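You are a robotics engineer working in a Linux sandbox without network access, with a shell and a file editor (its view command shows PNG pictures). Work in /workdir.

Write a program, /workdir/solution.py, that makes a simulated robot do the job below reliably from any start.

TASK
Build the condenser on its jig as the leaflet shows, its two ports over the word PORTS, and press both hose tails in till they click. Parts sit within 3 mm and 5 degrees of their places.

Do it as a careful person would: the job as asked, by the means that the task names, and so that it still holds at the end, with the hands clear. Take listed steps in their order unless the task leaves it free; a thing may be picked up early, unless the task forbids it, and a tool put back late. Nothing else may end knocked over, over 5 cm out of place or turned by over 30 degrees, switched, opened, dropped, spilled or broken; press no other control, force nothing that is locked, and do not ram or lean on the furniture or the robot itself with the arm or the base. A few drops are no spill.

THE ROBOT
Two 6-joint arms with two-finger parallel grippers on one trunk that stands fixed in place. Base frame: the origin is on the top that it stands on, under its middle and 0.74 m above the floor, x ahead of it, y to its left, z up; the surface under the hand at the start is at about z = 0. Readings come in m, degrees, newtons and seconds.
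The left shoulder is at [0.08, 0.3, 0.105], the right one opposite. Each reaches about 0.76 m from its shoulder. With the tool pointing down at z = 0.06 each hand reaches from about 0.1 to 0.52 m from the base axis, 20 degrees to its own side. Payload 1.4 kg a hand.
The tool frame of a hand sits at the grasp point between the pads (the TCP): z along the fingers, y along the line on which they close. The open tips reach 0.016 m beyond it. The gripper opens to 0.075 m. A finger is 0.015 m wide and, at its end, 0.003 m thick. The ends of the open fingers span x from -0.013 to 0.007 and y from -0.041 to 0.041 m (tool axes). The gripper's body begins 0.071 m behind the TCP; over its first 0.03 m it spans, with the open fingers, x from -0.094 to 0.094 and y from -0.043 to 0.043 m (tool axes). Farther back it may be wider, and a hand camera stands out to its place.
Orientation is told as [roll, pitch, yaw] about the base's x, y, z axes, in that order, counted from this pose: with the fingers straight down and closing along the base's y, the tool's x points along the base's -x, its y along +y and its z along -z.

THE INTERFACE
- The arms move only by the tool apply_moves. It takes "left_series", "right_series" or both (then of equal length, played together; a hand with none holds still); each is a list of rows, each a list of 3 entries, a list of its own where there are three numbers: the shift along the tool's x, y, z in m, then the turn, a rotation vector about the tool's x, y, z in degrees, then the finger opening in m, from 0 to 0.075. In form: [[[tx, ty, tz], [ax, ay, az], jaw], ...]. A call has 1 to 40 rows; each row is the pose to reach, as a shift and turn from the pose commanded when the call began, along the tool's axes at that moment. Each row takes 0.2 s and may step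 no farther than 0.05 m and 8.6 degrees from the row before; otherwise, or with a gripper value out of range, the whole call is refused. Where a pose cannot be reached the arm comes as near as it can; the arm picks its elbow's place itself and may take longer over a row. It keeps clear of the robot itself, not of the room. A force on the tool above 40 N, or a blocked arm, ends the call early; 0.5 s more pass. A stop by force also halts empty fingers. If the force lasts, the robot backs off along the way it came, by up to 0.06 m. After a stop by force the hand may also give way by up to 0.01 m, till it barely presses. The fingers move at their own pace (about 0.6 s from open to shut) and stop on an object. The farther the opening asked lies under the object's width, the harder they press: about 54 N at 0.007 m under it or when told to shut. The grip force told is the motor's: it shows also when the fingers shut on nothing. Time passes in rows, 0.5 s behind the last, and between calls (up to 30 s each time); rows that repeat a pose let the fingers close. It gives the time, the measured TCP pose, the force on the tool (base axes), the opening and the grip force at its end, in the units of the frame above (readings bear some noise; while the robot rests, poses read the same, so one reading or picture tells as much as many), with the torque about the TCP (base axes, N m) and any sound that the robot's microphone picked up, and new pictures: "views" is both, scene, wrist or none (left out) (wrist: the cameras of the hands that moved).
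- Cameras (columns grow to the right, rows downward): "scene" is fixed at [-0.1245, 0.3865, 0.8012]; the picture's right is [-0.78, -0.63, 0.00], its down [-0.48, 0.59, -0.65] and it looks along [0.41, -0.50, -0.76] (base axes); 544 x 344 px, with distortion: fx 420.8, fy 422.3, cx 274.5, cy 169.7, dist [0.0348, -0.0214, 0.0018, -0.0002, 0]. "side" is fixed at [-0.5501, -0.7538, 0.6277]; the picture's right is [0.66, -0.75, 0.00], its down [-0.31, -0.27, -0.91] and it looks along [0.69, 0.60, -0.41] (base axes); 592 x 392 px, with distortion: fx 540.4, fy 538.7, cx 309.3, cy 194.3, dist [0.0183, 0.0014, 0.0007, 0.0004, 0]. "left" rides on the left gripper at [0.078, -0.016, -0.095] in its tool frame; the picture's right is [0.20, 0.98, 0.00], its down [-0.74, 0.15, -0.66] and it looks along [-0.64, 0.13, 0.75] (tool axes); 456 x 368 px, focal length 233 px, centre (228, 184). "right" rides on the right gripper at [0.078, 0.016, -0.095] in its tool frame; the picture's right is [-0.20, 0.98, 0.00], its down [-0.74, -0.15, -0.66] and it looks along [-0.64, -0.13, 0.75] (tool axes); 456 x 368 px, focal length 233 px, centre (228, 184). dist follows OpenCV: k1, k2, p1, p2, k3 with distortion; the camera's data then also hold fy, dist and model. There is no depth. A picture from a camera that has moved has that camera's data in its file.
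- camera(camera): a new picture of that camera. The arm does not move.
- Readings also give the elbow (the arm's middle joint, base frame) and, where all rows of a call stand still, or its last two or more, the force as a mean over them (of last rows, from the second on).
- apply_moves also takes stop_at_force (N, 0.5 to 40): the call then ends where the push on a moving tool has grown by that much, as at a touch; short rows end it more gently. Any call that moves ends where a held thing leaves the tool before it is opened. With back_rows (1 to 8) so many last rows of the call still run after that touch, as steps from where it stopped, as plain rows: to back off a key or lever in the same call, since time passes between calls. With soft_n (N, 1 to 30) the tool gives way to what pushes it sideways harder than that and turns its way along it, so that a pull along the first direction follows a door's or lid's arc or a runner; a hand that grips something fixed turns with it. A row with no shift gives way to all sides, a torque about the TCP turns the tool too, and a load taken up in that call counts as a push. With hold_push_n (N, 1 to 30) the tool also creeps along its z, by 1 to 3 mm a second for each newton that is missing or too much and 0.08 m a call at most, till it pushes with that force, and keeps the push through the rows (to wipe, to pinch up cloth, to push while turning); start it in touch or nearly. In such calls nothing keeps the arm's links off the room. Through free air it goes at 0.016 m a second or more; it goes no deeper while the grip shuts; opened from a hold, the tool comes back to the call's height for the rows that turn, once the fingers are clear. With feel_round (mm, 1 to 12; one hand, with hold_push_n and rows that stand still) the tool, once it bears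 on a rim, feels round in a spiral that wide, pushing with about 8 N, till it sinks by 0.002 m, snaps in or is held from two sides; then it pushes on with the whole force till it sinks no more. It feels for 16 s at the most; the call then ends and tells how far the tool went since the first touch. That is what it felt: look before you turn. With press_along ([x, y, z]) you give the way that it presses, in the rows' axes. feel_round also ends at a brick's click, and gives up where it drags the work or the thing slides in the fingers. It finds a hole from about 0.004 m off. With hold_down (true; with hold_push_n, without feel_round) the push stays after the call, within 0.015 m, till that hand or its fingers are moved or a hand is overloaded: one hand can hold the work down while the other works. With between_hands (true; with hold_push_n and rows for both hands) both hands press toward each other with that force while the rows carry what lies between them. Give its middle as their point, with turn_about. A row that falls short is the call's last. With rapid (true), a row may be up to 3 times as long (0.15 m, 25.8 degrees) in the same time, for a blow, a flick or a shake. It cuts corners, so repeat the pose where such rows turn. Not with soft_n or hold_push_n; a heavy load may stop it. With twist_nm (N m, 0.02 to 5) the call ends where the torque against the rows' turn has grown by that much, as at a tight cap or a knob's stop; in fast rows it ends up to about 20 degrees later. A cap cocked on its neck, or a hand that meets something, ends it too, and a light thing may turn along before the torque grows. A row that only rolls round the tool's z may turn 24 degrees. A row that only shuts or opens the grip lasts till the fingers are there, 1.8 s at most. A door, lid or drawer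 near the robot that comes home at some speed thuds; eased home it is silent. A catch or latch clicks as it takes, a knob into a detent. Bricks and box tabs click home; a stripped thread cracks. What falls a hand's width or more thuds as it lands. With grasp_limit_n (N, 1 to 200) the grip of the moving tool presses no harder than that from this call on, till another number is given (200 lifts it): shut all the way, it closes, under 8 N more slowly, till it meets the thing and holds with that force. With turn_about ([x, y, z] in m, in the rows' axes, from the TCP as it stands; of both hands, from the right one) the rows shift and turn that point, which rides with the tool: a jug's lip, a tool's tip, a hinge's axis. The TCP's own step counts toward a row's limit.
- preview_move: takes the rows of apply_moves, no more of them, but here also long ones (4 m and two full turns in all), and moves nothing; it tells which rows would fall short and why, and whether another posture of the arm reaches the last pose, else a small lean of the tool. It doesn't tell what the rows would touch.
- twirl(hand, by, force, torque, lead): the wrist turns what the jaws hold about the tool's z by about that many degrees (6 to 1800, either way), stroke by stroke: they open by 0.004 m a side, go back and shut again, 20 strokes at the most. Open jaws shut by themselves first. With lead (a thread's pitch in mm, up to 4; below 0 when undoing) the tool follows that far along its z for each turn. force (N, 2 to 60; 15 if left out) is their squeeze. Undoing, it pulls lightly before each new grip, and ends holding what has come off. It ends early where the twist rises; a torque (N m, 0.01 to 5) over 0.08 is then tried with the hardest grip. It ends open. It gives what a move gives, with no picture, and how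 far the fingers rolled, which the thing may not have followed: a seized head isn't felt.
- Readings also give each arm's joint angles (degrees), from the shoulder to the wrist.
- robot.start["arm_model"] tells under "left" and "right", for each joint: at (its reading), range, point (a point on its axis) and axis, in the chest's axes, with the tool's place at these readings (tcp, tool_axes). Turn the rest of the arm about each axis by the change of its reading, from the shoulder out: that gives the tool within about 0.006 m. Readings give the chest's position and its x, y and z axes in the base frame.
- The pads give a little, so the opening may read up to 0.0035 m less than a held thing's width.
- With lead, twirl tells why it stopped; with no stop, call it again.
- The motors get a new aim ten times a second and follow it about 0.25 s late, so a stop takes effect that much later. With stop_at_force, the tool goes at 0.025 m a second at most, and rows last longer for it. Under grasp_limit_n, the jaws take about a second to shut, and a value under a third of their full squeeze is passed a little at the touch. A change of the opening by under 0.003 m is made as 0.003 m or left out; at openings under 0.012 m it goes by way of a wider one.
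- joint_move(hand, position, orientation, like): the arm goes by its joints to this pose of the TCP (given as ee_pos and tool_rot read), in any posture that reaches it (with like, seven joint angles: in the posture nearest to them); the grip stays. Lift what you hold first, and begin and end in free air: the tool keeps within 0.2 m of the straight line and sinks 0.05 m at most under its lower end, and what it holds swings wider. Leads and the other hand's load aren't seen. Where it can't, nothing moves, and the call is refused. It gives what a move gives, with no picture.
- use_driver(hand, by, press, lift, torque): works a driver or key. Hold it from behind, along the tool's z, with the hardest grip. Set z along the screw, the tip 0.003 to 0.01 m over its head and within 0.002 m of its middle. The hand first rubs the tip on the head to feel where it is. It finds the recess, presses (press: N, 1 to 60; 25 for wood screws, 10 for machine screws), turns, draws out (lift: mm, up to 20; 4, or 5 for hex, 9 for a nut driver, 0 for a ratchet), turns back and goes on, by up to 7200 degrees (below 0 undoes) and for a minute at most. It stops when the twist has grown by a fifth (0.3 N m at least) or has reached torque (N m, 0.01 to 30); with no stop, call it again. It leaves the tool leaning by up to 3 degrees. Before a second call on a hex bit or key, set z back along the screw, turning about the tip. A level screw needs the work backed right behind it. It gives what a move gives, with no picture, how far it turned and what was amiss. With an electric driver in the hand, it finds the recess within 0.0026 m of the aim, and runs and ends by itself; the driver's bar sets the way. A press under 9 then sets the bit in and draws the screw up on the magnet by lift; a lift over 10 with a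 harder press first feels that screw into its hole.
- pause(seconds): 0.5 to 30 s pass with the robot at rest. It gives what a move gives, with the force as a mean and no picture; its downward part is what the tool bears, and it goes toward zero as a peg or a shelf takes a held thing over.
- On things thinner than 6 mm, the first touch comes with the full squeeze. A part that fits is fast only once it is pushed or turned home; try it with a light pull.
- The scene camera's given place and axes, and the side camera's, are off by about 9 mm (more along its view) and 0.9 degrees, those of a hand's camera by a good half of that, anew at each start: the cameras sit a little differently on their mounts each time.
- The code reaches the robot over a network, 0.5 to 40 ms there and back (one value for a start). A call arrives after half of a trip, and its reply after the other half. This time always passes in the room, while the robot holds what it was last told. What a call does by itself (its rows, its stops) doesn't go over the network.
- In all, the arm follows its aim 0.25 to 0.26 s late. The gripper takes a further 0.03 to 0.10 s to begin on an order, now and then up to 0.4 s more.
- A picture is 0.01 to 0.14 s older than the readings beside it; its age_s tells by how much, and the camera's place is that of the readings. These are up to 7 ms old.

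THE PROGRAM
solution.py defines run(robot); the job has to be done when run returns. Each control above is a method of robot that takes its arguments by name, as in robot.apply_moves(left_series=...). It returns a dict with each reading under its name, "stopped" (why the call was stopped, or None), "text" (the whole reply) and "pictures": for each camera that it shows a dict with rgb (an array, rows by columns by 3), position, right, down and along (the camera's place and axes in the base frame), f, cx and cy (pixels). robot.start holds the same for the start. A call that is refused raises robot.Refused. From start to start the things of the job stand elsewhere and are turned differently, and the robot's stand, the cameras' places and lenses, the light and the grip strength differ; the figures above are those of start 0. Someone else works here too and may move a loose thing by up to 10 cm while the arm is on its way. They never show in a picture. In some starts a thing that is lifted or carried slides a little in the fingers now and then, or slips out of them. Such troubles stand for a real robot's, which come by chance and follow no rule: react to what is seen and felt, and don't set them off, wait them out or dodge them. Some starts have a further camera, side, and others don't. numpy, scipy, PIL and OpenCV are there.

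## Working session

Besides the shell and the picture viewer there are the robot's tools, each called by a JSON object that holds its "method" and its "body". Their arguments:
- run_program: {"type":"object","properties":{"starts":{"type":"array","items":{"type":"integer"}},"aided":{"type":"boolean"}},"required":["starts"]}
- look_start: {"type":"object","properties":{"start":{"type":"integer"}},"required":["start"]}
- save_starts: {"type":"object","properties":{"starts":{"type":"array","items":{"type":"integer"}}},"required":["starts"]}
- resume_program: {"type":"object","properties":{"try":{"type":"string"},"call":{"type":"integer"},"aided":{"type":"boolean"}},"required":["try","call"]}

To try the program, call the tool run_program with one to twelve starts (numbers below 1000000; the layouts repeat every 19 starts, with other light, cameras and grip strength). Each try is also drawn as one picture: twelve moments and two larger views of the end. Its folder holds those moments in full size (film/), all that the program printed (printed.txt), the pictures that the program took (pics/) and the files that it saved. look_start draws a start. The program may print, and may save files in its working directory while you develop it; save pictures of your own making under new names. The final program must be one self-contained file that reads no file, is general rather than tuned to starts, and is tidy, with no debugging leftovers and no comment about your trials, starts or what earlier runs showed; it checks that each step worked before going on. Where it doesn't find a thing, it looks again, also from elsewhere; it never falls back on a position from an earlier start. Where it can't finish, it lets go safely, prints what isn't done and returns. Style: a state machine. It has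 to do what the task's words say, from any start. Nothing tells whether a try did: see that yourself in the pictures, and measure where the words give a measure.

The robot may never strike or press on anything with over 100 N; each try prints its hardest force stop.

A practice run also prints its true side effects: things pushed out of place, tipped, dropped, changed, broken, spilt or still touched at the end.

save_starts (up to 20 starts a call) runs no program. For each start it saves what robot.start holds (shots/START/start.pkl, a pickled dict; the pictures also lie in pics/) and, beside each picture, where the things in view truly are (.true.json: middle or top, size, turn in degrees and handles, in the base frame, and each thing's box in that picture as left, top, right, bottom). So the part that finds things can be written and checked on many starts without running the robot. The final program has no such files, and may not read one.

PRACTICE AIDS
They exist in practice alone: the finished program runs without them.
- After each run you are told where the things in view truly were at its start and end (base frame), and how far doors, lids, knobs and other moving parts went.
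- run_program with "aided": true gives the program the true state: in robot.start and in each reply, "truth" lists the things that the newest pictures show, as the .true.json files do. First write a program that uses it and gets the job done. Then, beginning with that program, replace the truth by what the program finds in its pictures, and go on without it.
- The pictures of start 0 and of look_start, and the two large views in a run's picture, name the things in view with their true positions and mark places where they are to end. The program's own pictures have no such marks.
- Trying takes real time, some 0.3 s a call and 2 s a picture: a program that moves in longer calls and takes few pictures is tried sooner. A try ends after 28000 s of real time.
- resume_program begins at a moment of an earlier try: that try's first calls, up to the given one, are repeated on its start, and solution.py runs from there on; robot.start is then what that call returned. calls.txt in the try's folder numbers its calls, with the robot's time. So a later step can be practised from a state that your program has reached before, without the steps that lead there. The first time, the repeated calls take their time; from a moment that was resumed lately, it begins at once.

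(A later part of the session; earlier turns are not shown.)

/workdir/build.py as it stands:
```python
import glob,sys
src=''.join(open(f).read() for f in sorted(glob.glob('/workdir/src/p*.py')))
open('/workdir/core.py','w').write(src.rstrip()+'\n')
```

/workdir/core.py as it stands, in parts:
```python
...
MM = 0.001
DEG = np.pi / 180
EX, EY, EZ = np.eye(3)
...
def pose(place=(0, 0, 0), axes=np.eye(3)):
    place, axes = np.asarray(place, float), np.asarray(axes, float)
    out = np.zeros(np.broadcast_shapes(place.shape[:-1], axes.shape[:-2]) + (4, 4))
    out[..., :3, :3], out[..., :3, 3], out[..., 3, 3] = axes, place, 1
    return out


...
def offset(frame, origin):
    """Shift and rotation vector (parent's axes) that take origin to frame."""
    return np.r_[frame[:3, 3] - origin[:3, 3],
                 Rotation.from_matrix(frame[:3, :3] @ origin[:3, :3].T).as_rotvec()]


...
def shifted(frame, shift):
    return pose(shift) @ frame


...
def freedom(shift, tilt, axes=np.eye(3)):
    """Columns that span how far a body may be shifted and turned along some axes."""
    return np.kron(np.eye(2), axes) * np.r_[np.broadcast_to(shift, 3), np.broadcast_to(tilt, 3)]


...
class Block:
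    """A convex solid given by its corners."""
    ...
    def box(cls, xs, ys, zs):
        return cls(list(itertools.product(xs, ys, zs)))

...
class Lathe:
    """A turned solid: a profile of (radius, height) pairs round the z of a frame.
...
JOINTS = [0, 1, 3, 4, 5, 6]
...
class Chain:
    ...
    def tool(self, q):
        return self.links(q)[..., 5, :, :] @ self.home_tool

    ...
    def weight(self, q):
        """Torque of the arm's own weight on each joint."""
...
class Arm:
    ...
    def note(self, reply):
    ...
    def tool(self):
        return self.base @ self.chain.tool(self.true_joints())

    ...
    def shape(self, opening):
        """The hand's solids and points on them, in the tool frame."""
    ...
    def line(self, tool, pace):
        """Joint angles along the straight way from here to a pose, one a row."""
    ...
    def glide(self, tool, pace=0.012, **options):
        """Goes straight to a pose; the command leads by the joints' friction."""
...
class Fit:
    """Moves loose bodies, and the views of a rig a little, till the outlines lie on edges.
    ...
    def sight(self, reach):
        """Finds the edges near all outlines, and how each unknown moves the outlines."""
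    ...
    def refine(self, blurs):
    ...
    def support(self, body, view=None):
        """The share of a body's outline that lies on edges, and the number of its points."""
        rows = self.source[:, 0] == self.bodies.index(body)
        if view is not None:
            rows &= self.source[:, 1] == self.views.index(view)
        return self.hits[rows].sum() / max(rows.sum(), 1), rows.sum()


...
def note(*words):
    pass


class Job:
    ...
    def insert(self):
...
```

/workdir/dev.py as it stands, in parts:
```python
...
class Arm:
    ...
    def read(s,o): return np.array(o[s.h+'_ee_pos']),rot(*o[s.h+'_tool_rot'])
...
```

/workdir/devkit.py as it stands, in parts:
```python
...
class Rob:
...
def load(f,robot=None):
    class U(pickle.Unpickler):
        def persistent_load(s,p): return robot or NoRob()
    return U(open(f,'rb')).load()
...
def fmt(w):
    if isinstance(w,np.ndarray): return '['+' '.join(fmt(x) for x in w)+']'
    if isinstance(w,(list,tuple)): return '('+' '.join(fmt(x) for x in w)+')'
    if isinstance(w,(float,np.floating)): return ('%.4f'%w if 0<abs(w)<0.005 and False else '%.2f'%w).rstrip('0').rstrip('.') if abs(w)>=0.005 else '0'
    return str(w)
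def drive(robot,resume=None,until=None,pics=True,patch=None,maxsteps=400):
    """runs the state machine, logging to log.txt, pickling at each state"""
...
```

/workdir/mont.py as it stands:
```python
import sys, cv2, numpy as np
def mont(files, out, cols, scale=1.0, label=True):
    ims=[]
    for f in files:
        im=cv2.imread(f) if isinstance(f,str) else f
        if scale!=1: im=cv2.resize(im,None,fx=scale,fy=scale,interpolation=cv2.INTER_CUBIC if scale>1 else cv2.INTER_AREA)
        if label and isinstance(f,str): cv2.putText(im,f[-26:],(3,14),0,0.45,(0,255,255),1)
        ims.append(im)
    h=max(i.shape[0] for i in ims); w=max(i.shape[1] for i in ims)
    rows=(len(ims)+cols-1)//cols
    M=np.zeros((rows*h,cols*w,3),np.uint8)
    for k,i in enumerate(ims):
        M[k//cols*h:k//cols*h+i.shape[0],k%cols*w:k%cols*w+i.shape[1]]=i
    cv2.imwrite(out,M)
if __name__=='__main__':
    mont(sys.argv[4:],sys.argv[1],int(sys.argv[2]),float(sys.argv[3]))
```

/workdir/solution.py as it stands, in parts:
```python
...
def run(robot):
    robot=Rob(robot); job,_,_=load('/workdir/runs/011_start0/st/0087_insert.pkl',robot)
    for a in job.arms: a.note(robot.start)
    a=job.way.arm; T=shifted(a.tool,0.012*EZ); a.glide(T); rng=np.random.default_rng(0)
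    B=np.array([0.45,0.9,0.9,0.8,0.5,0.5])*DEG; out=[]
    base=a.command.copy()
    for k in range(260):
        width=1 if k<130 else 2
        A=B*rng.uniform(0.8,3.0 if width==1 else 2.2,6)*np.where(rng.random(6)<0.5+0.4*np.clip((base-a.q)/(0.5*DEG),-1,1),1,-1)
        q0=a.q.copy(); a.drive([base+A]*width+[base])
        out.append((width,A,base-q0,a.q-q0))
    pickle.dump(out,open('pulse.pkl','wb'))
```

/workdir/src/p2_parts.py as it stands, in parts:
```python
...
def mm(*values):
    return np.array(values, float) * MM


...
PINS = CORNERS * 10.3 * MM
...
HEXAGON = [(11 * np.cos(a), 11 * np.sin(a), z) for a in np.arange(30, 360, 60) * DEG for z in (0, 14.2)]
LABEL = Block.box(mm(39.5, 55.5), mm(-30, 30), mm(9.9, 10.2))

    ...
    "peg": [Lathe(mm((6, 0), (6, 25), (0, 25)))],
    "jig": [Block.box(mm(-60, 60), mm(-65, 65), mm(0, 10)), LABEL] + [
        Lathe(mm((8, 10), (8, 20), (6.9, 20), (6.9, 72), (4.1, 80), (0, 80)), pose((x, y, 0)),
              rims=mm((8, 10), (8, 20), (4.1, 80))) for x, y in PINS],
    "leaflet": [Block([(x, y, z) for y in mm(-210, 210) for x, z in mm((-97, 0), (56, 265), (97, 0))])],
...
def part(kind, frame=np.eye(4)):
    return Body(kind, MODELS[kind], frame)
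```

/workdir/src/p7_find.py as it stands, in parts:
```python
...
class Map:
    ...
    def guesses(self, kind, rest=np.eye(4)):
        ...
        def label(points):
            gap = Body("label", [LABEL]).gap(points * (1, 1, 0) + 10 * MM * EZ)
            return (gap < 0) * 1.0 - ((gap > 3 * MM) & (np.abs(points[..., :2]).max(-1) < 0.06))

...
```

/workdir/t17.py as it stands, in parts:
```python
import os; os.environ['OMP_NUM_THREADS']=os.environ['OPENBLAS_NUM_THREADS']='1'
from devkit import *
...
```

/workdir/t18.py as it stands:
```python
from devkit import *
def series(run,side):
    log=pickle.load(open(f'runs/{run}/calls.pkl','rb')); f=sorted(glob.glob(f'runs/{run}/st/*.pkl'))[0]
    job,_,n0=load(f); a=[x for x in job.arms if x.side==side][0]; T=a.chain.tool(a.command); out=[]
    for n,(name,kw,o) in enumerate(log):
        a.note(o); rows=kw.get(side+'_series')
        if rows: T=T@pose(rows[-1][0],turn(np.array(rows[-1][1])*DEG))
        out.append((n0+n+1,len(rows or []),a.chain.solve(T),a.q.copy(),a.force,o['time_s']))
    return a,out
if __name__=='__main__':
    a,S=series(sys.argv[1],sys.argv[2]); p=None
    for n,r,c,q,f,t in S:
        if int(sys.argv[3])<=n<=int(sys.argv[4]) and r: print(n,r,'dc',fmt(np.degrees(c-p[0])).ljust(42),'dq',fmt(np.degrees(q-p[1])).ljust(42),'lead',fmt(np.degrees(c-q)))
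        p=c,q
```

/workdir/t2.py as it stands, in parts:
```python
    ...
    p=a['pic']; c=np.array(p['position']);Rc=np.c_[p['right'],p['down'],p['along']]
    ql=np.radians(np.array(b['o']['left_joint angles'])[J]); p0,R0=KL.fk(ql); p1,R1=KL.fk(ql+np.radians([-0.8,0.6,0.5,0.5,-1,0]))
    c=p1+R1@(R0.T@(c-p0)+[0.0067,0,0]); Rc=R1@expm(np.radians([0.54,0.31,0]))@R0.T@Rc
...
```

{"method": "resume_program", "body": {"try": "011_start0", "call": 87}}

```text
start 0: the program ran to its end; ended at 491 s after 261 calls; force stops 0; side effects: condenser tube3 is still touched; picture: runs/014_start0/film.png
truly, at the start (base frame, m): vapour tube middle [0.326, 0.166, 0.076], turned -77.0 degrees; vapour tube middle [0.337, 0.119, 0.076], turned -77.0 degrees; vapour tube middle [0.348, 0.072, 0.076], turned -77.0 degrees; vapour tube middle [0.359, 0.026, 0.076], turned -77.0 degrees; drilled collar middle [0.373, -0.068, 0.016], turned 119.0 degrees; drilled collar middle [0.098, 0.101, 0.016], turned -172.0 degrees; water jacket middle [0.286, -0.241, 0.053], turned -86.0 degrees; copper cone middle [0.106, -0.096, 0.033], turned 105.0 degrees; brass hose tail middle [0.154, -0.169, 0.01], turned 27.0 degrees; brass hose tail middle [0.165, -0.301, 0.01], turned -33.0 degrees; peg board middle [0.342, 0.096, 0.021], turned -77.0 degrees; leaflet middle [0.551, -0.027, 0.133], turned -90.0 degrees
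truly, at the end (base frame, m): vapour tube middle [0.325, 0.166, 0.076], turned -77.0 degrees; vapour tube middle [0.337, 0.119, 0.076], turned -77.0 degrees; vapour tube middle [0.348, 0.072, 0.076], turned -77.0 degrees; vapour tube middle [0.228, -0.053, 0.178], turned -80.0 degrees; drilled collar middle [0.373, -0.068, 0.016], turned 119.0 degrees; drilled collar middle [0.098, 0.101, 0.016], turned -172.0 degrees; water jacket middle [0.286, -0.241, 0.053], turned -86.0 degrees; copper cone middle [0.106, -0.096, 0.033], turned 105.0 degrees; brass hose tail middle [0.154, -0.169, 0.01], turned 27.0 degrees; brass hose tail middle [0.165, -0.301, 0.01], turned -33.0 degrees; peg board middle [0.342, 0.096, 0.021], turned -77.0 degrees; leaflet middle [0.551, -0.027, 0.133], turned -90.0 degrees
```

```bash
cd /workdir; python3 -c "import matplotlib; print(matplotlib.__version__)"; cat > plot.py <<'E'
import cv2,numpy as np
def scatter(series,xr,yr,size=(330,300),title='',grid=(1,0.5),line=False):
    W,H=size; im=np.full((H,W,3),255,np.uint8)
    f=lambda x,y:(int((x-xr[0])/(xr[1]-xr[0])*W),int(H-(y-yr[0])/(yr[1]-yr[0])*H))
    for x in np.arange(np.ceil(xr[0]/grid[0])*grid[0],xr[1],grid[0]): cv2.line(im,f(x,yr[0]),f(x,yr[1]),(120,)*3 if abs(x)<1e-9 else (220,)*3)
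    for y in np.arange(np.ceil(yr[0]/grid[1])*grid[1],yr[1],grid[1]): cv2.line(im,f(xr[0],y),f(xr[1],y),(120,)*3 if abs(y)<1e-9 else (220,)*3)
    for (X,Y),c in zip(series,[(255,0,0),(0,0,255),(0,150,0),(200,0,200),(0,150,200),(0,0,0)]):
        P=[f(x,y) for x,y in zip(X,Y)]
        for p in P: cv2.circle(im,p,2,c,-1)
        if line: cv2.polylines(im,[np.array(P)],False,c)
    cv2.putText(im,title,(5,15),0,0.5,(0,0,0)); cv2.rectangle(im,(0,0),(W-1,H-1),(0,0,0))
    return im
def sheet(ims,cols,f):
    while len(ims)%cols: ims.append(0*ims[0]+255)
    cv2.imwrite(f,np.vstack([np.hstack(ims[i:i+cols]) for i in range(0,len(ims),cols)]))
E
cat > t20.py <<'E'
from plot import *; import pickle
D=pickle.load(open('runs/014_start0/pulse.pkl','rb')); w=np.array([d[0] for d in D]); A,L,Q=(np.degrees([d[i] for d in D]) for i in (1,2,3))
sheet([scatter([((A+L)[w==k,j],Q[w==k,j]) for k in (1,2)],(-3.5,3.5),(-2,2),title=f'j{j}') for j in range(6)],3,'v/a.png')
E
python3 t20.py
```

```text
Traceback (most recent call last):
  File "<string>", line 1, in <module>
    import matplotlib; print(matplotlib.__version__)
    ^^^^^^^^^^^^^^^^^
ModuleNotFoundError: No module named 'matplotlib'
```

View /workdir/v/a.png

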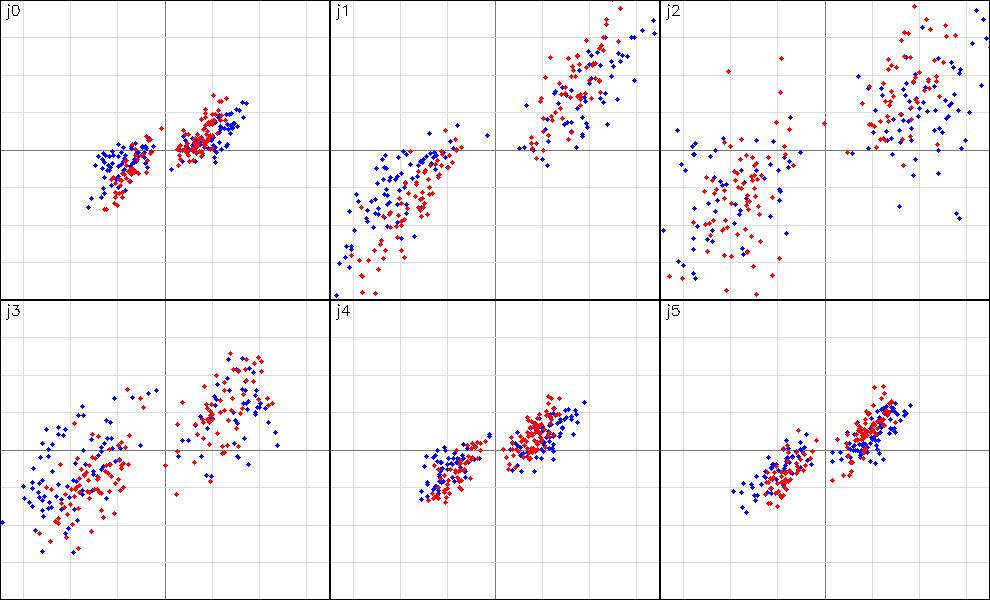

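```bash
cd /workdir; cat >> t20.py <<'E'
np.set_printoptions(precision=2,suppress=True,linewidth=200)
for k in (1,2):
    X=np.c_[A,L,np.ones(len(A))][w==k]; Y=Q[w==k]
    C=np.linalg.lstsq(X,Y,rcond=None)[0]; print(C.T); print('res',(Y-X@C).std(0))
sheet([scatter([(np.arange(len(L)),-L[:,j])],(0,260),(-2,2),title=f'j{j}',grid=(50,.5)) for j in range(6)],3,'v/a.png')
E
python3 t20.py
```

```text
[[ 0.16 -0.01 -0.    0.01 -0.02 -0.02  0.72  0.02  0.   -0.03  0.14 -0.02 -0.04]
 [ 0.    0.29  0.01 -0.01 -0.02  0.04  0.06  0.74  0.18 -0.1  -0.02 -0.21  0.13]
 [ 0.04 -0.04  0.24 -0.01 -0.01 -0.02 -0.2   0.17  0.62  0.25  0.11  0.36 -0.02]
 [-0.09  0.02 -0.    0.16  0.01 -0.01  0.38 -0.09  0.21  0.91 -0.1  -0.18  0.25]
 [-0.   -0.01 -0.01 -0.01  0.17 -0.01 -0.03  0.01 -0.03 -0.05  0.82  0.   -0.07]
 [ 0.01  0.   -0.    0.01 -0.    0.19 -0.12 -0.01 -0.02 -0.04  0.14  0.77 -0.06]]
res [0.13 0.27 0.52 0.32 0.11 0.13]
[[ 0.25 -0.02 -0.02 -0.01  0.   -0.01  0.89 -0.03  0.03  0.03  0.01  0.01 -0.07]
 [ 0.11  0.38  0.02  0.03  0.05 -0.    0.03  0.89  0.07 -0.13 -0.14  0.11  0.07]
 [-0.13 -0.04  0.32 -0.09 -0.06 -0.03 -0.05  0.17  0.79  0.34  0.27 -0.4   0.21]
 [ 0.01  0.02 -0.01  0.27  0.06  0.02 -0.01 -0.08  0.08  0.74 -0.02  0.31  0.13]
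 [ 0.01 -0.02 -0.02  0.    0.25 -0.    0.12 -0.01  0.03  0.02  0.81  0.03 -0.06]
 [-0.02  0.   -0.    0.02  0.    0.27  0.07 -0.04  0.01  0.    0.06  0.88 -0.07]]
res [0.12 0.28 0.48 0.3  0.12 0.13]
```

View /workdir/v/a.png

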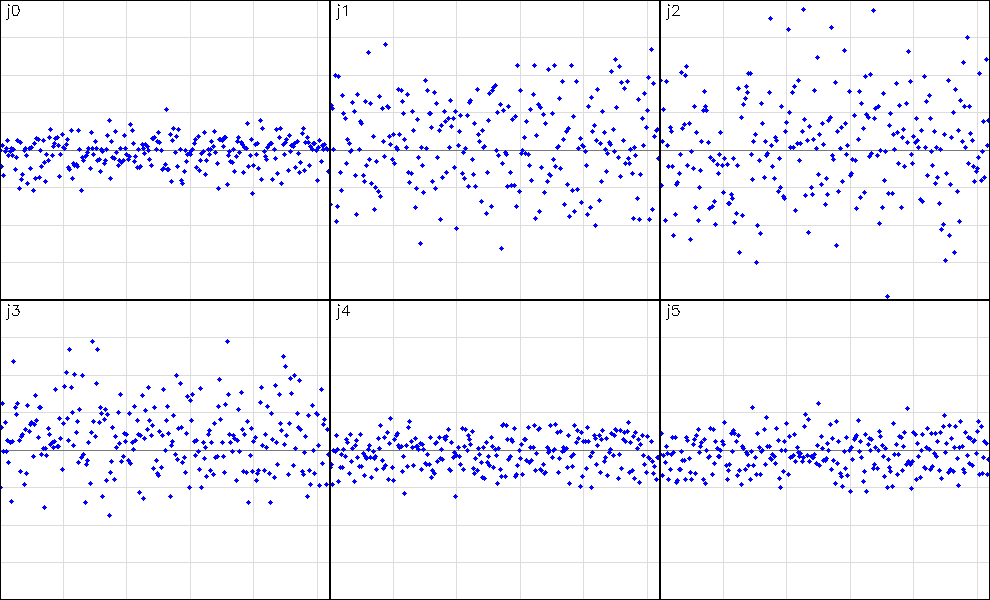

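```bash
cd /workdir; cat > t21.py <<'E'
from devkit import *; from plot import *
D=pickle.load(open('runs/014_start0/pulse.pkl','rb')); w=np.array([d[0] for d in D]); A,L,Q=(np.degrees([d[i] for d in D]) for i in (1,2,3))
job,_,_=load('runs/011_start0/st/0087_insert.pkl'); a=job.way.arm; print(np.degrees(a.q))
E=Q-L
X=np.c_[A*(w==1)[:,None],A*(w==2)[:,None],L,np.ones(len(A))]; C=np.linalg.lstsq(X,E,rcond=None)[0]; R=E-X@C
print(np.corrcoef(R.T))
T0=a.chain.tool(a.q); P=np.array([offset(a.chain.tool(a.q+r*DEG),T0) for r in R])/np.repeat([MM,DEG],3)
print(P.std(0))
print(np.linalg.svd(R[:,1:4]/np.sqrt(len(R)))[1:])
sheet([scatter([(A[w==k,j],E[w==k,j]) for k in (1,2)],(-3.5,3.5),(-2,2),title=f'j{j}') for j in range(6)],3,'v/a.png')
E
python3 t21.py
```

```text
[62.87 21.58 60.37 79.26 92.17  4.61]
[[ 1.    0.03 -0.07  0.07  0.42  0.58]
 [ 0.03  1.   -0.68  0.54 -0.02  0.08]
 [-0.07 -0.68  1.   -0.85 -0.09 -0.09]
 [ 0.07  0.54 -0.85  1.    0.09  0.06]
 [ 0.42 -0.02 -0.09  0.09  1.    0.39]
 [ 0.58  0.08 -0.09  0.06  0.39  1.  ]]
[0.85 0.96 1.67 0.23 0.15 0.12]
(array([0.62, 0.21, 0.14]), array([[-0.34,  0.82, -0.46],
       [ 0.89,  0.13, -0.43],
       [-0.3 , -0.56, -0.78]]))
```

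View /workdir/v/a.png

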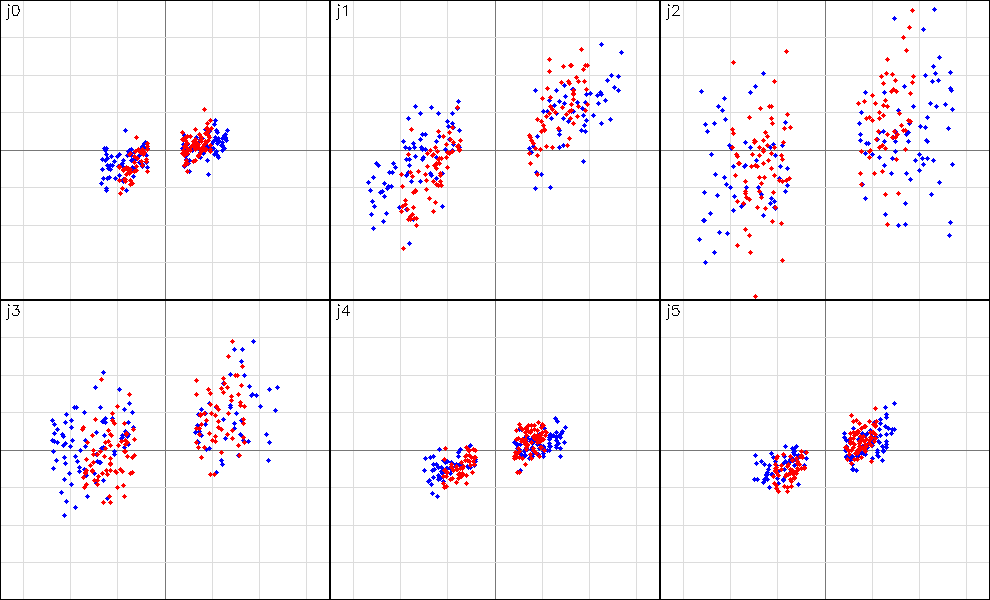

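```bash
cd /workdir; cat > solution.py <<'E'
import os; os.environ['OMP_NUM_THREADS']=os.environ['OPENBLAS_NUM_THREADS']='1'
import sys; sys.path.insert(0,'/workdir')
from devkit import *
def run(robot):
    robot=Rob(robot); job,_,_=load('/workdir/runs/011_start0/st/0087_insert.pkl',robot)
    for a in job.arms: a.note(robot.start)
    a=job.way.arm; T=shifted(a.tool,0.010*EZ); a.glide(T); rng=np.random.default_rng(0)
    B=np.array([0.45,0.9,-0.9,0.8,0.5,0.5])*DEG; out={}
    base=a.command.copy(); T0=a.chain.tool(base)
    def sh(s): return base+np.array(s)[:,None]*B
    V={'fast':sh([3,3,3,0]),'fast+hold':sh([3,3,3,0,0,0,0,0,0,0]),'mid':sh([3,3,3]+list(np.linspace(3,0,6))),'slow':sh([3,3,3]+list(np.linspace(3,0,30))),
       'big':sh([3,6,6,6,3,0]),'j5':base+np.array([5,5,0])[:,None]*DEG*np.eye(6)[5],'tiny':sh([0.1,0]),
       'dith':sh([2,2,-2,-2,1.7,1.7,-1.5,-1.5,1.3,1.3,-1.2,-1.2,1.1,1.1,-1,-1,.9,.9,-.8,-.8,.7,.7,-.6,-.6,.5,.5,-.4,-.4,0])}
    for k,v in V.items():
        E=[];P=[];J=[]
        for _ in range(16):
            a.drive(v); E.append(a.q-base); P.append(offset(a.chain.tool(a.q),T0)/np.repeat([MM,DEG],3)); J.append(np.array(a.reply['left_joint angles'])[JOINTS]-np.degrees(a.q))
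        E=np.degrees(E); P=np.array(P); out[k]=E,P
        print(k,'mean',fmt(E.mean(0)),'std',fmt(E.std(0)),'mm',fmt(P.std(0)),'J',fmt(np.std(J,0)))
    pickle.dump(out,open('rep.pkl','wb'))
E
```

```text
(no output)
```

{"method": "resume_program", "body": {"try": "011_start0", "call": 87}}

```text
start 0: the program ran to its end; ended at 593 s after 129 calls; force stops 0; side effects: condenser tube3 is still touched; picture: runs/015_start0/film.png
truly, at the start (base frame, m): vapour tube middle [0.326, 0.166, 0.076], turned -77.0 degrees; vapour tube middle [0.337, 0.119, 0.076], turned -77.0 degrees; vapour tube middle [0.348, 0.072, 0.076], turned -77.0 degrees; vapour tube middle [0.359, 0.026, 0.076], turned -77.0 degrees; drilled collar middle [0.373, -0.068, 0.016], turned 119.0 degrees; drilled collar middle [0.098, 0.101, 0.016], turned -172.0 degrees; water jacket middle [0.286, -0.241, 0.053], turned -86.0 degrees; copper cone middle [0.106, -0.096, 0.033], turned 105.0 degrees; brass hose tail middle [0.154, -0.169, 0.01], turned 27.0 degrees; brass hose tail middle [0.165, -0.301, 0.01], turned -33.0 degrees; peg board middle [0.342, 0.096, 0.021], turned -77.0 degrees; leaflet middle [0.551, -0.027, 0.133], turned -90.0 degrees
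truly, at the end (base frame, m): vapour tube middle [0.325, 0.166, 0.076], turned -77.0 degrees; vapour tube middle [0.337, 0.119, 0.076], turned -77.0 degrees; vapour tube middle [0.348, 0.072, 0.076], turned -77.0 degrees; vapour tube middle [0.227, -0.054, 0.171], turned -81.0 degrees; drilled collar middle [0.373, -0.068, 0.016], turned 119.0 degrees; drilled collar middle [0.098, 0.101, 0.016], turned -172.0 degrees; water jacket middle [0.286, -0.241, 0.053], turned -86.0 degrees; copper cone middle [0.106, -0.096, 0.033], turned 105.0 degrees; brass hose tail middle [0.154, -0.169, 0.01], turned 27.0 degrees; brass hose tail middle [0.165, -0.301, 0.01], turned -33.0 degrees; peg board middle [0.342, 0.096, 0.021], turned -77.0 degrees; leaflet middle [0.551, -0.027, 0.133], turned -90.0 degrees
fast mean [0.37 1.01 -0.54 0.64 0.28 0.34] std [0.13 0.27 0.42 0.25 0.1 0.16] mm [0.81 0.69 0.72 0.13 0.08 0.09] J [0.04 0.06 0.11 0.07 0.03 0.04]
fast+hold mean [0.27 0.85 -0.34 0.56 0.28 0.31] std [0.1 0.3 0.46 0.26 0.1 0.1] mm [0.49 0.84 0.51 0.12 0.11 0.1] J [0.04 0.06 0.1 0.08 0.04 0.04]
mid mean [0.25 0.97 -0.68 0.81 0.25 0.35] std [0.11 0.21 0.32 0.25 0.15 0.12] mm [0.64 0.37 0.61 0.19 0.1 0.12] J [0.04 0.06 0.12 0.08 0.04 0.05]
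slow mean [0.25 0.92 -0.55 0.66 0.33 0.29] std [0.08 0.25 0.33 0.25 0.13 0.11] mm [0.49 0.5 0.66 0.21 0.13 0.09] J [0.05 0.06 0.08 0.07 0.04 0.05]
big mean [0.2 0.69 -0.39 0.61 0.28 0.32] std [0.15 0.22 0.43 0.29 0.16 0.18] mm [0.75 0.73 0.92 0.14 0.11 0.11] J [0.03 0.05 0.11 0.08 0.04 0.04]
j5 mean [-0.03 0.36 0.06 0.18 -0.08 0.35] std [0.07 0.09 0.17 0.12 0.06 0.16] mm [0.47 0.29 0.57 0.11 0.05 0.12] J [0.04 0.05 0.07 0.06 0.04 0.04]
tiny mean [-0.05 0.36 -0.08 0.35 -0.11 0.23] std [0.04 0.03 0.07 0.04 0.02 0.06] mm [0.24 0.07 0.13 0 0 0.06] J [0.03 0.03 0.03 0.04 0.02 0.04]
dith mean [-0.04 0.11 0.2 0.14 -0.08 -0.07] std [0.08 0.17 0.33 0.26 0.1 0.12] mm [0.52 0.7 1.16 0.17 0.07 0.12] J [0.04 0.07 0.1 0.07 0.05 0.05]
```

```bash
cd /workdir; cat t17.py | head -40; ls runs/011_start0/st runs/011_start17/st; cat runs/011_start0/log.txt | cut -c1-170
```

```text
import os; os.environ['OMP_NUM_THREADS']=os.environ['OPENBLAS_NUM_THREADS']='1'
from devkit import *
def world(st):
    d=glob.glob(f'runs/0[01][09]_start{st}')[0]
    cal,B=load(d+'/found.pkl'); B=[part(b.kind,b.frame) for b in B]
    for b in B: b.frame[2,3]={'tube':0.016,'tail':0.0095}.get(b.kind,0)
    room=Room(cal.arms); room.things=B; return cal,room
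if __name__=='__main__':
  kinds=sys.argv[1].split(',')
  for st in map(int,sys.argv[2:]):
    cal,room=world(st); jig=room.things[-1]; used=[]; out=[]; t=time.time()
    for seat in seats_on(jig):
        bodies=[b for b in room.things if b.kind==seat.kind and b not in used]
        w=best_way(room,bodies,seat) if seat.kind in kinds else []
        if w and np.isfinite(w[0][0]):
            c,arm,b,g,k,j,fall,ct,cp=w[0]; out.append('%s %s%s f%d %.1f+%.1f'%(seat.kind[:3],arm.side[0],tuple(int(x) for x in g.name[1:3]),fall*1000,ct,cp))
        else:
            b=bodies[0]
            if seat.kind in kinds: out.append(seat.kind+' NONE')
        b.frame=seat.frame; used.append(b)
    print(st,int(time.time()-t),' | '.join(out),flush=True)
runs/011_start0/st:
0000_wake.pkl
0004_survey.pkl
0066_choose.pkl
0066_reach.pkl
0066_study.pkl
0079_take.pkl
0081_bring.pkl
0087_insert.pkl
0140_end.pkl

runs/011_start17/st:
0000_wake.pkl
0004_survey.pkl
0065_choose.pkl
0065_reach.pkl
0065_study.pkl
0073_take.pkl
0075_bring.pkl
0079_insert.pkl
0137_release.pkl
0139_verify.pkl
0141_choose.pkl
0141_reach.pkl
0150_take.pkl
0152_bring.pkl
0156_insert.pkl
0220_release.pkl
0222_verify.pkl
0224_choose.pkl
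0224_reach.pkl
0233_take.pkl
0235_bring.pkl
0242_insert.pkl
0344_end.pkl
> wake 0 0
> survey 4 4
> study 66 128
found ((board 0.61) (jacket 0.46) (cone 0.54) (collar 0.43) (collar 0.37) (tail 0.45) (tail 0.4) (jig 0.37) (tube 0.5) (tube 0.43) (tube 0.47) (tube 0.51))
> choose 66 153
a tube left (110 25) 0.5
> reach 66 156
  seen [0.46 116] [-2.66 0.86 -0.89 -0.07 -0.04 0.01]
  seen [0.55 145] [3.37 -2.71 -1.83 -0.06 0.2 -0.01]
> take 79 175
  width 0.01
> bring 81 178
  held ([0.56 139]) () [-4.66 1.39 2.57 0.14 -2.13 0.22]
  place 0.2 fall 0
> insert 87 198
  held ([0.59 139] [0.75 38]) (0.36) [8.14 -1.12 -4.82 0.51 4.66 -0.26]
  miss [5.26 -7.77 9.5 -3.35 -2.91 0]
  held ([0.6 142] [0.46 49]) (0.34) [-0.12 -0.01 0.35 0.05 0.21 -0.02]
  miss [0.15 -0.23 0.42 -0.17 -0.12 0]
  held ([0.59 143] [0.45 57]) (0.36) [0.14 0.04 -0.18 0.02 -0.04 -0.01]
  miss [0.45 -0.48 -1.26 -0.24 -0.17 0]
  held ([0.61 141] [0.47 54]) (0.36) [0.18 0.01 0.16 0.01 0.21 0]
  miss [0.67 -1.83 0.11 -0.48 -0.24 0]
  held ([0.62 142] [0.43 54]) (0.36) [-0.27 0.1 0.11 -0.06 0.1 0.03]
  miss [-1.06 1.64 2.33 0.38 0.27 0]
  held ([0.63 141] [0.45 55]) (0.35) [0.12 0.11 -0.06 -0.07 0.09 0.04]
  miss [1.18 -0.99 -1.87 -0.34 -0.16 0]
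  held ([0.63 141] [0.38 55]) (0.35) [0.07 0.06 0.41 0.03 0.48 -0.01]
  miss [-0.17 0.28 -0.31 -0.27 -0.21 0]
  down 0.05 0.05 [1.1 -1.6 0.3] [0.2 0.18 -0.93 0.27 0.22 0]
  down 0 0.01 [0.6 -0.9 1.5] [2.52 -3.66 10.32 -1.77 -0.85 0.01]
Traceback (most recent call last):
  File "/workdir/devkit.py", line 103, in drive
    try: state=job.step(state) if hasattr(job,'step') else state()
                                                           ~~~~~^^
  File "/workdir/core.py", line 1646, in insert
    raise Trouble(f"{seat.name} does not go in")
core.Trouble: a tube does not go in
```

```bash
cd /workdir; ls runs/011_start0/fit | tr '\n' ' '; cat mont.py; python3 -c "
import cv2,glob,numpy as np
F=sorted(glob.glob('runs/011_start0/fit/*.jpg'))
I=[cv2.imread(f) for f in F[:5]]
print([i.shape for i in I])
cv2.imwrite('v/a.png',np.vstack([np.hstack(I[:2]),I[4] if I[4].shape[1]>1000 else I[3]]))"
```

```text
0068_001.jpg 0077_002.jpg 0082_003.jpg 0089_004.jpg 0097_005.jpg 0106_006.jpg 0114_007.jpg 0122_008.jpg 0130_009.jpg 0138_010.jpg import sys, cv2, numpy as np
def mont(files, out, cols, scale=1.0, label=True):
    ims=[]
    for f in files:
        im=cv2.imread(f) if isinstance(f,str) else f
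        if scale!=1: im=cv2.resize(im,None,fx=scale,fy=scale,interpolation=cv2.INTER_CUBIC if scale>1 else cv2.INTER_AREA)
        if label and isinstance(f,str): cv2.putText(im,f[-26:],(3,14),0,0.45,(0,255,255),1)
        ims.append(im)
    h=max(i.shape[0] for i in ims); w=max(i.shape[1] for i in ims)
    rows=(len(ims)+cols-1)//cols
    M=np.zeros((rows*h,cols*w,3),np.uint8)
    for k,i in enumerate(ims):
        M[k//cols*h:k//cols*h+i.shape[0],k%cols*w:k%cols*w+i.shape[1]]=i
    cv2.imwrite(out,M)
if __name__=='__main__':
    mont(sys.argv[4:],sys.argv[1],int(sys.argv[2]),float(sys.argv[3]))
[(736, 912, 3), (736, 912, 3), (736, 912, 3), (736, 1824, 3), (736, 1824, 3)]
```

View /workdir/v/a.png

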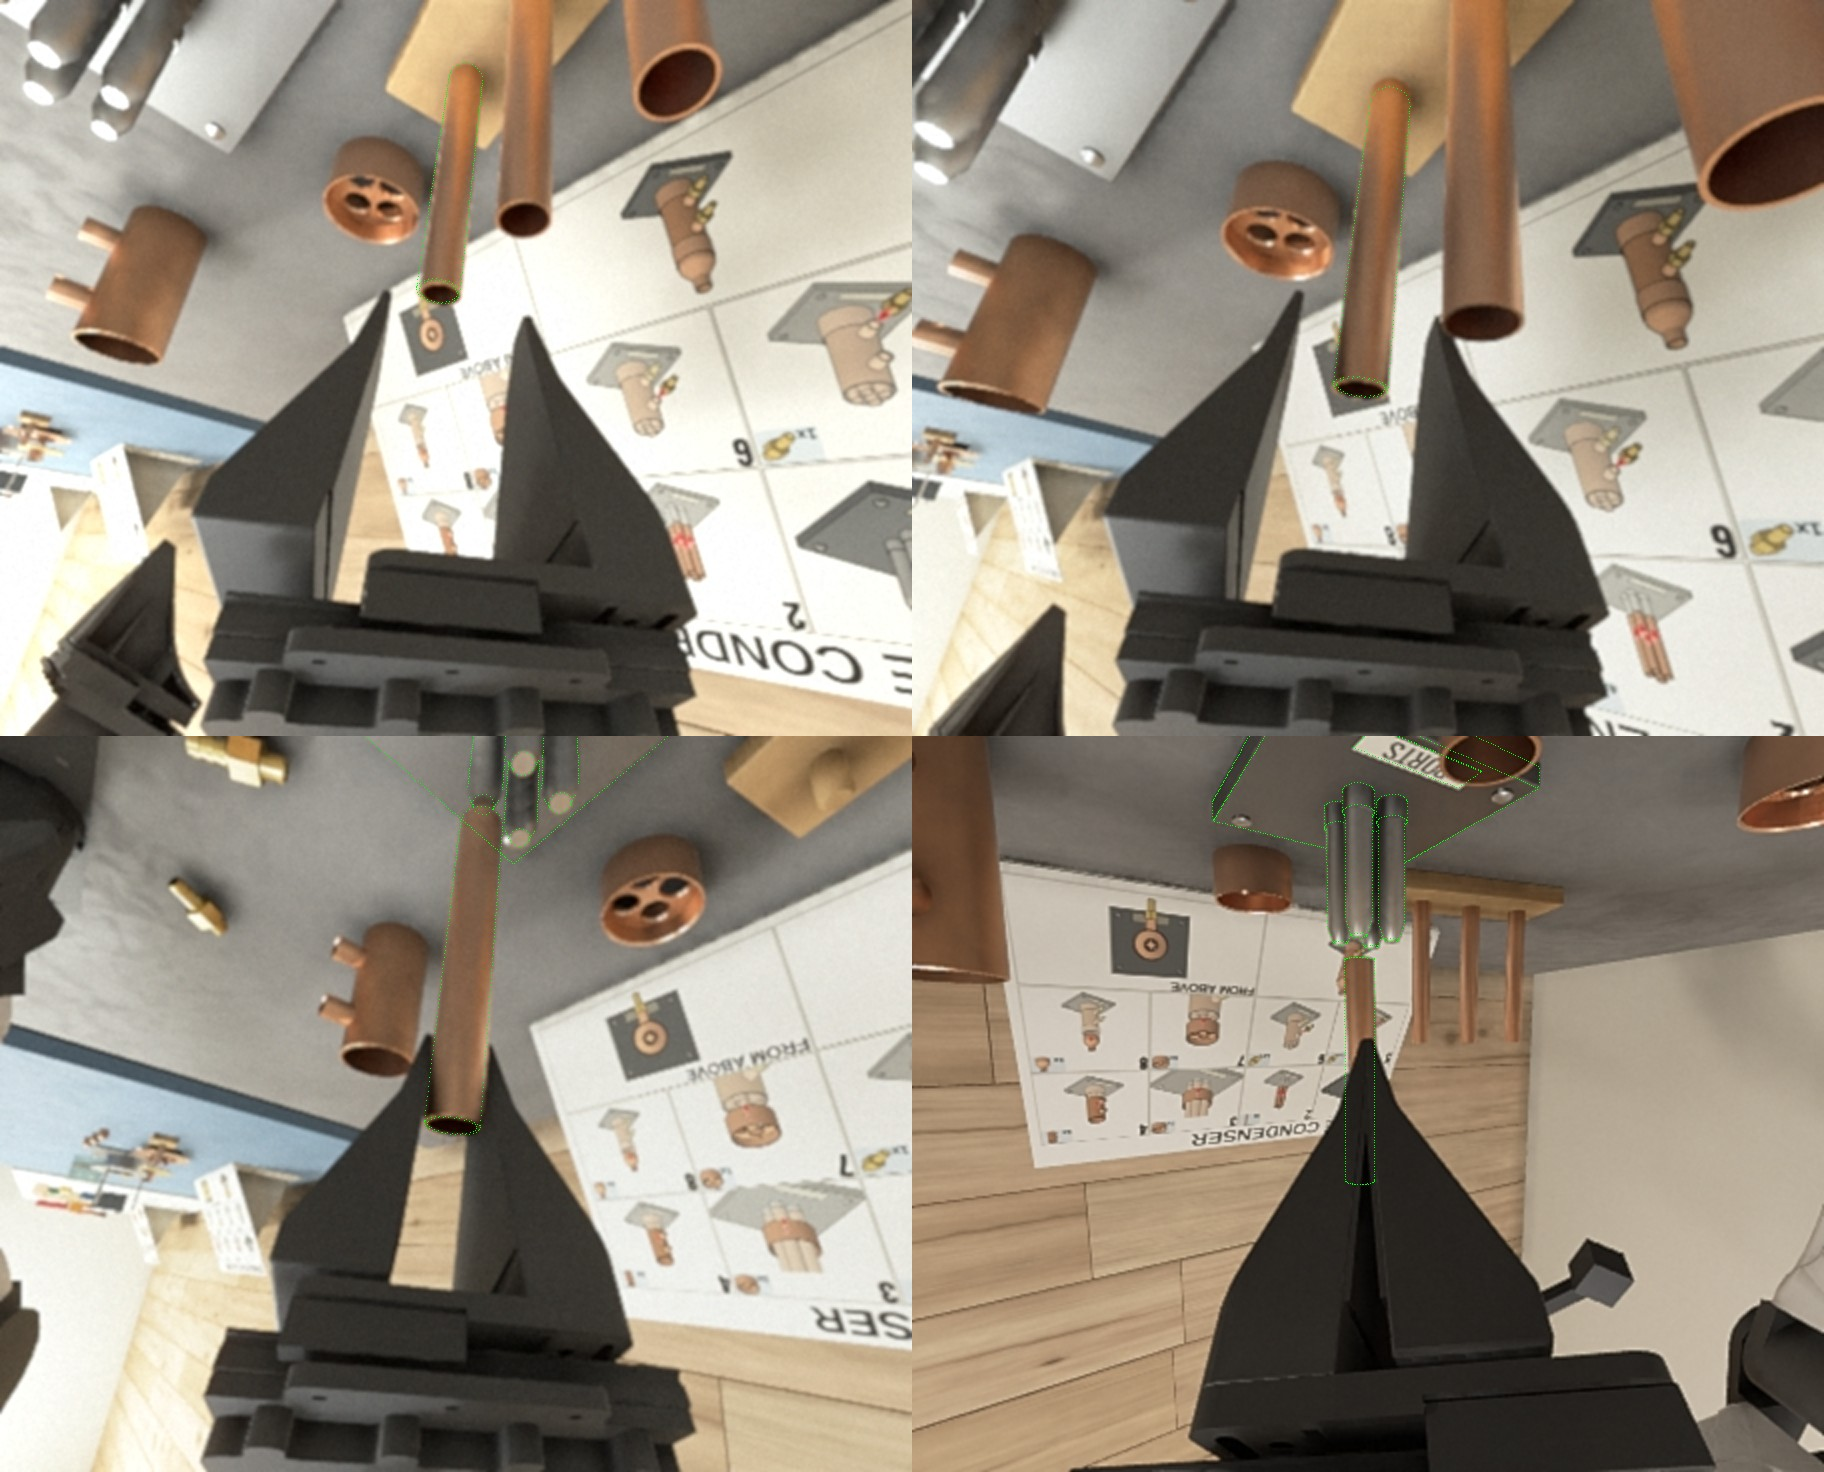

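```bash
cd /workdir; cat > t22.py <<'E'
from t18 import *; from plot import *
D=[]
for run in ('011_start0','011_start17'):
    for side in ('left','right'):
        a,S=series(run,side); p=None
        for n,r,c,q,f,t in S:
            if r and p is not None: D.append((np.degrees(c-p),np.degrees(c-q),a.chain.weight(q)))
            p=c
dc,lead,w=map(np.array,zip(*D)); ims=[]
for j in range(6):
    pos,neg=dc[:,j]>3,dc[:,j]<-3
    ims.append(scatter([(w[m,j] if j else np.arange(m.sum())/10,lead[m,j]) for m in (pos,neg)],(min(w[:,j].min(),0)-.1,max(w[:,j].max(),0)+.1) if j else (0,5),(-2,2),title=f'j{j}'))
    print(j,[(round(lead[m,j].mean(),2),round(lead[m,j].std(),2),m.sum()) for m in (pos,neg)])
sheet(ims,3,'v/a.png')
E
python3 t22.py
```

```text
0 [(np.float64(0.26), np.float64(0.19), np.int64(48)), (np.float64(-0.18), np.float64(0.27), np.int64(44))]
1 [(np.float64(0.48), np.float64(0.31), np.int64(45)), (np.float64(-0.49), np.float64(0.26), np.int64(53))]
2 [(np.float64(0.52), np.float64(0.32), np.int64(73)), (np.float64(-0.6), np.float64(0.41), np.int64(47))]
3 [(np.float64(0.31), np.float64(0.3), np.int64(43)), (np.float64(-0.56), np.float64(0.3), np.int64(50))]
4 [(np.float64(0.53), np.float64(0.18), np.int64(45)), (np.float64(-0.39), np.float64(0.28), np.int64(47))]
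5 [(np.float64(0.41), np.float64(0.21), np.int64(42)), (np.float64(-0.4), np.float64(0.18), np.int64(30))]
```

View /workdir/v/a.png

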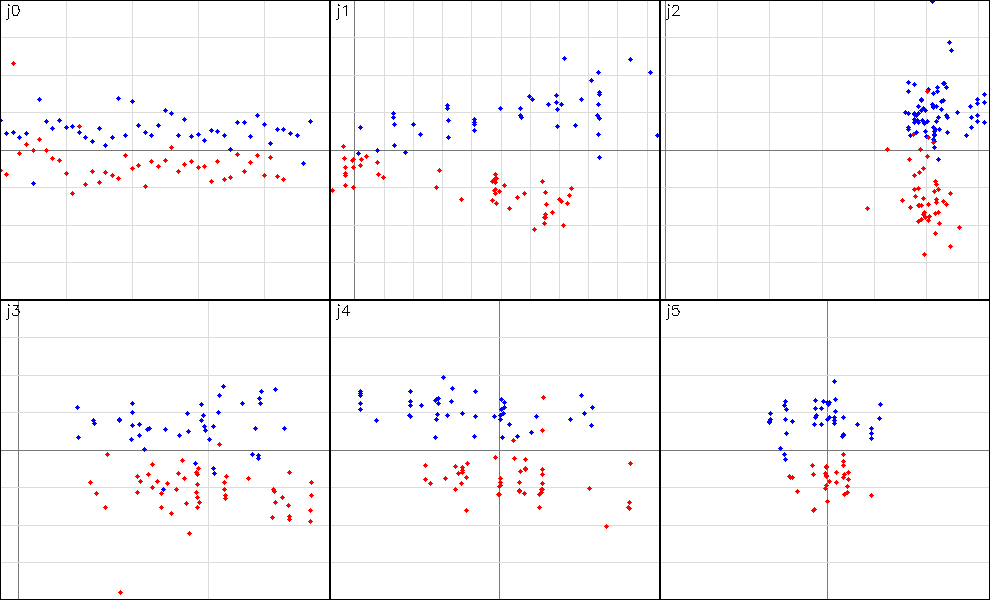

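```bash
cd /workdir
python3 - <<'E'
import re
def sub(f,a,b,n=1):
    s=open(f).read(); assert s.count(a)>=1,(f,a); open(f,'w').write(s.replace(a,b) if n==0 else s.replace(a,b,n))
f='src/p2_parts.py'
sub(f,'mm(9.9, 10.2)','mm(11.9, 12.2)')
sub(f,'mm(-65, 65), mm(0, 10))','mm(-65, 65), mm(0, 12))')
sub(f,'mm((8, 10), (8, 20), (6.9, 20), (6.9, 72), (4.1, 80), (0, 80))','mm((8, 12), (8, 22), (6.9, 22), (6.9, 74), (4.1, 82), (0, 82))')
sub(f,'mm((8, 10), (8, 20), (4.1, 80))','mm((8, 12), (8, 22), (4.1, 82))')
sub('src/p7_find.py','points * (1, 1, 0) + 10 * MM * EZ','points * (1, 1, 0) + 12 * MM * EZ')
E
python3 build.py; cat > t23.py <<'E'
import os; os.environ['OMP_NUM_THREADS']=os.environ['OPENBLAS_NUM_THREADS']='1'
from devkit import *
def jig(p,sh,tip,r=4.1,ch=8,R=6.9):
    return [Block.box(mm(-60, 60), mm(-65, 65), mm(0, p)), Block.box(mm(39.5, 55.5), mm(-30, 30), mm(p-.1,p+.2))] + [
        Lathe(mm((8, p), (8, sh), (R, sh), (R, tip-ch), (r, tip), (0, tip)), pose((x, y, 0)), rims=mm((8, p), (8, sh), (r, tip))) for x, y in PINS]
for st in (0,3,5,8,12):
    d=glob.glob(f'runs/0[01][09]_start{st}')[0]; out=[]
    for v in [(10,20,80),(12,22,82),(12,22,80),(10,22,82),(12,22,84)]:
        cal,B=load(d+'/found.pkl'); B=[part(b.kind,b.frame) for b in B]
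        for b in B: b.frame[2,3]={'tube':0.016,'tail':0.0095}.get(b.kind,0)
        j=[b for b in B if b.kind=='jig'][0]; j.solids=jig(*v)
        for reach in (4,3):
            fit=Fit(cal,{b:freedom([2*MM,2*MM,0],[0,0,2*DEG]) for b in B if b.kind!='leaflet'},scene=B); fit.sight(reach); fit.refine([1.5,1,1,.7,.7,.5,.5])
        out.append('%.3f/%.3f'%(fit.support(j)[0],fit.hits.mean()))
    print(st,out,flush=True)
E
python3 t23.py
```

```text
0 ['0.369/0.444', '0.367/0.447', '0.354/0.443', '0.376/0.448', '0.363/0.446']
3 ['0.362/0.450', '0.351/0.451', '0.341/0.448', '0.370/0.453', '0.354/0.451']
5 ['0.410/0.510', '0.410/0.512', '0.395/0.508', '0.420/0.512', '0.409/0.511']
8 ['0.345/0.423', '0.328/0.421', '0.315/0.418', '0.353/0.426', '0.328/0.421']
12 ['0.396/0.474', '0.390/0.473', '0.375/0.470', '0.405/0.476', '0.388/0.472']
```

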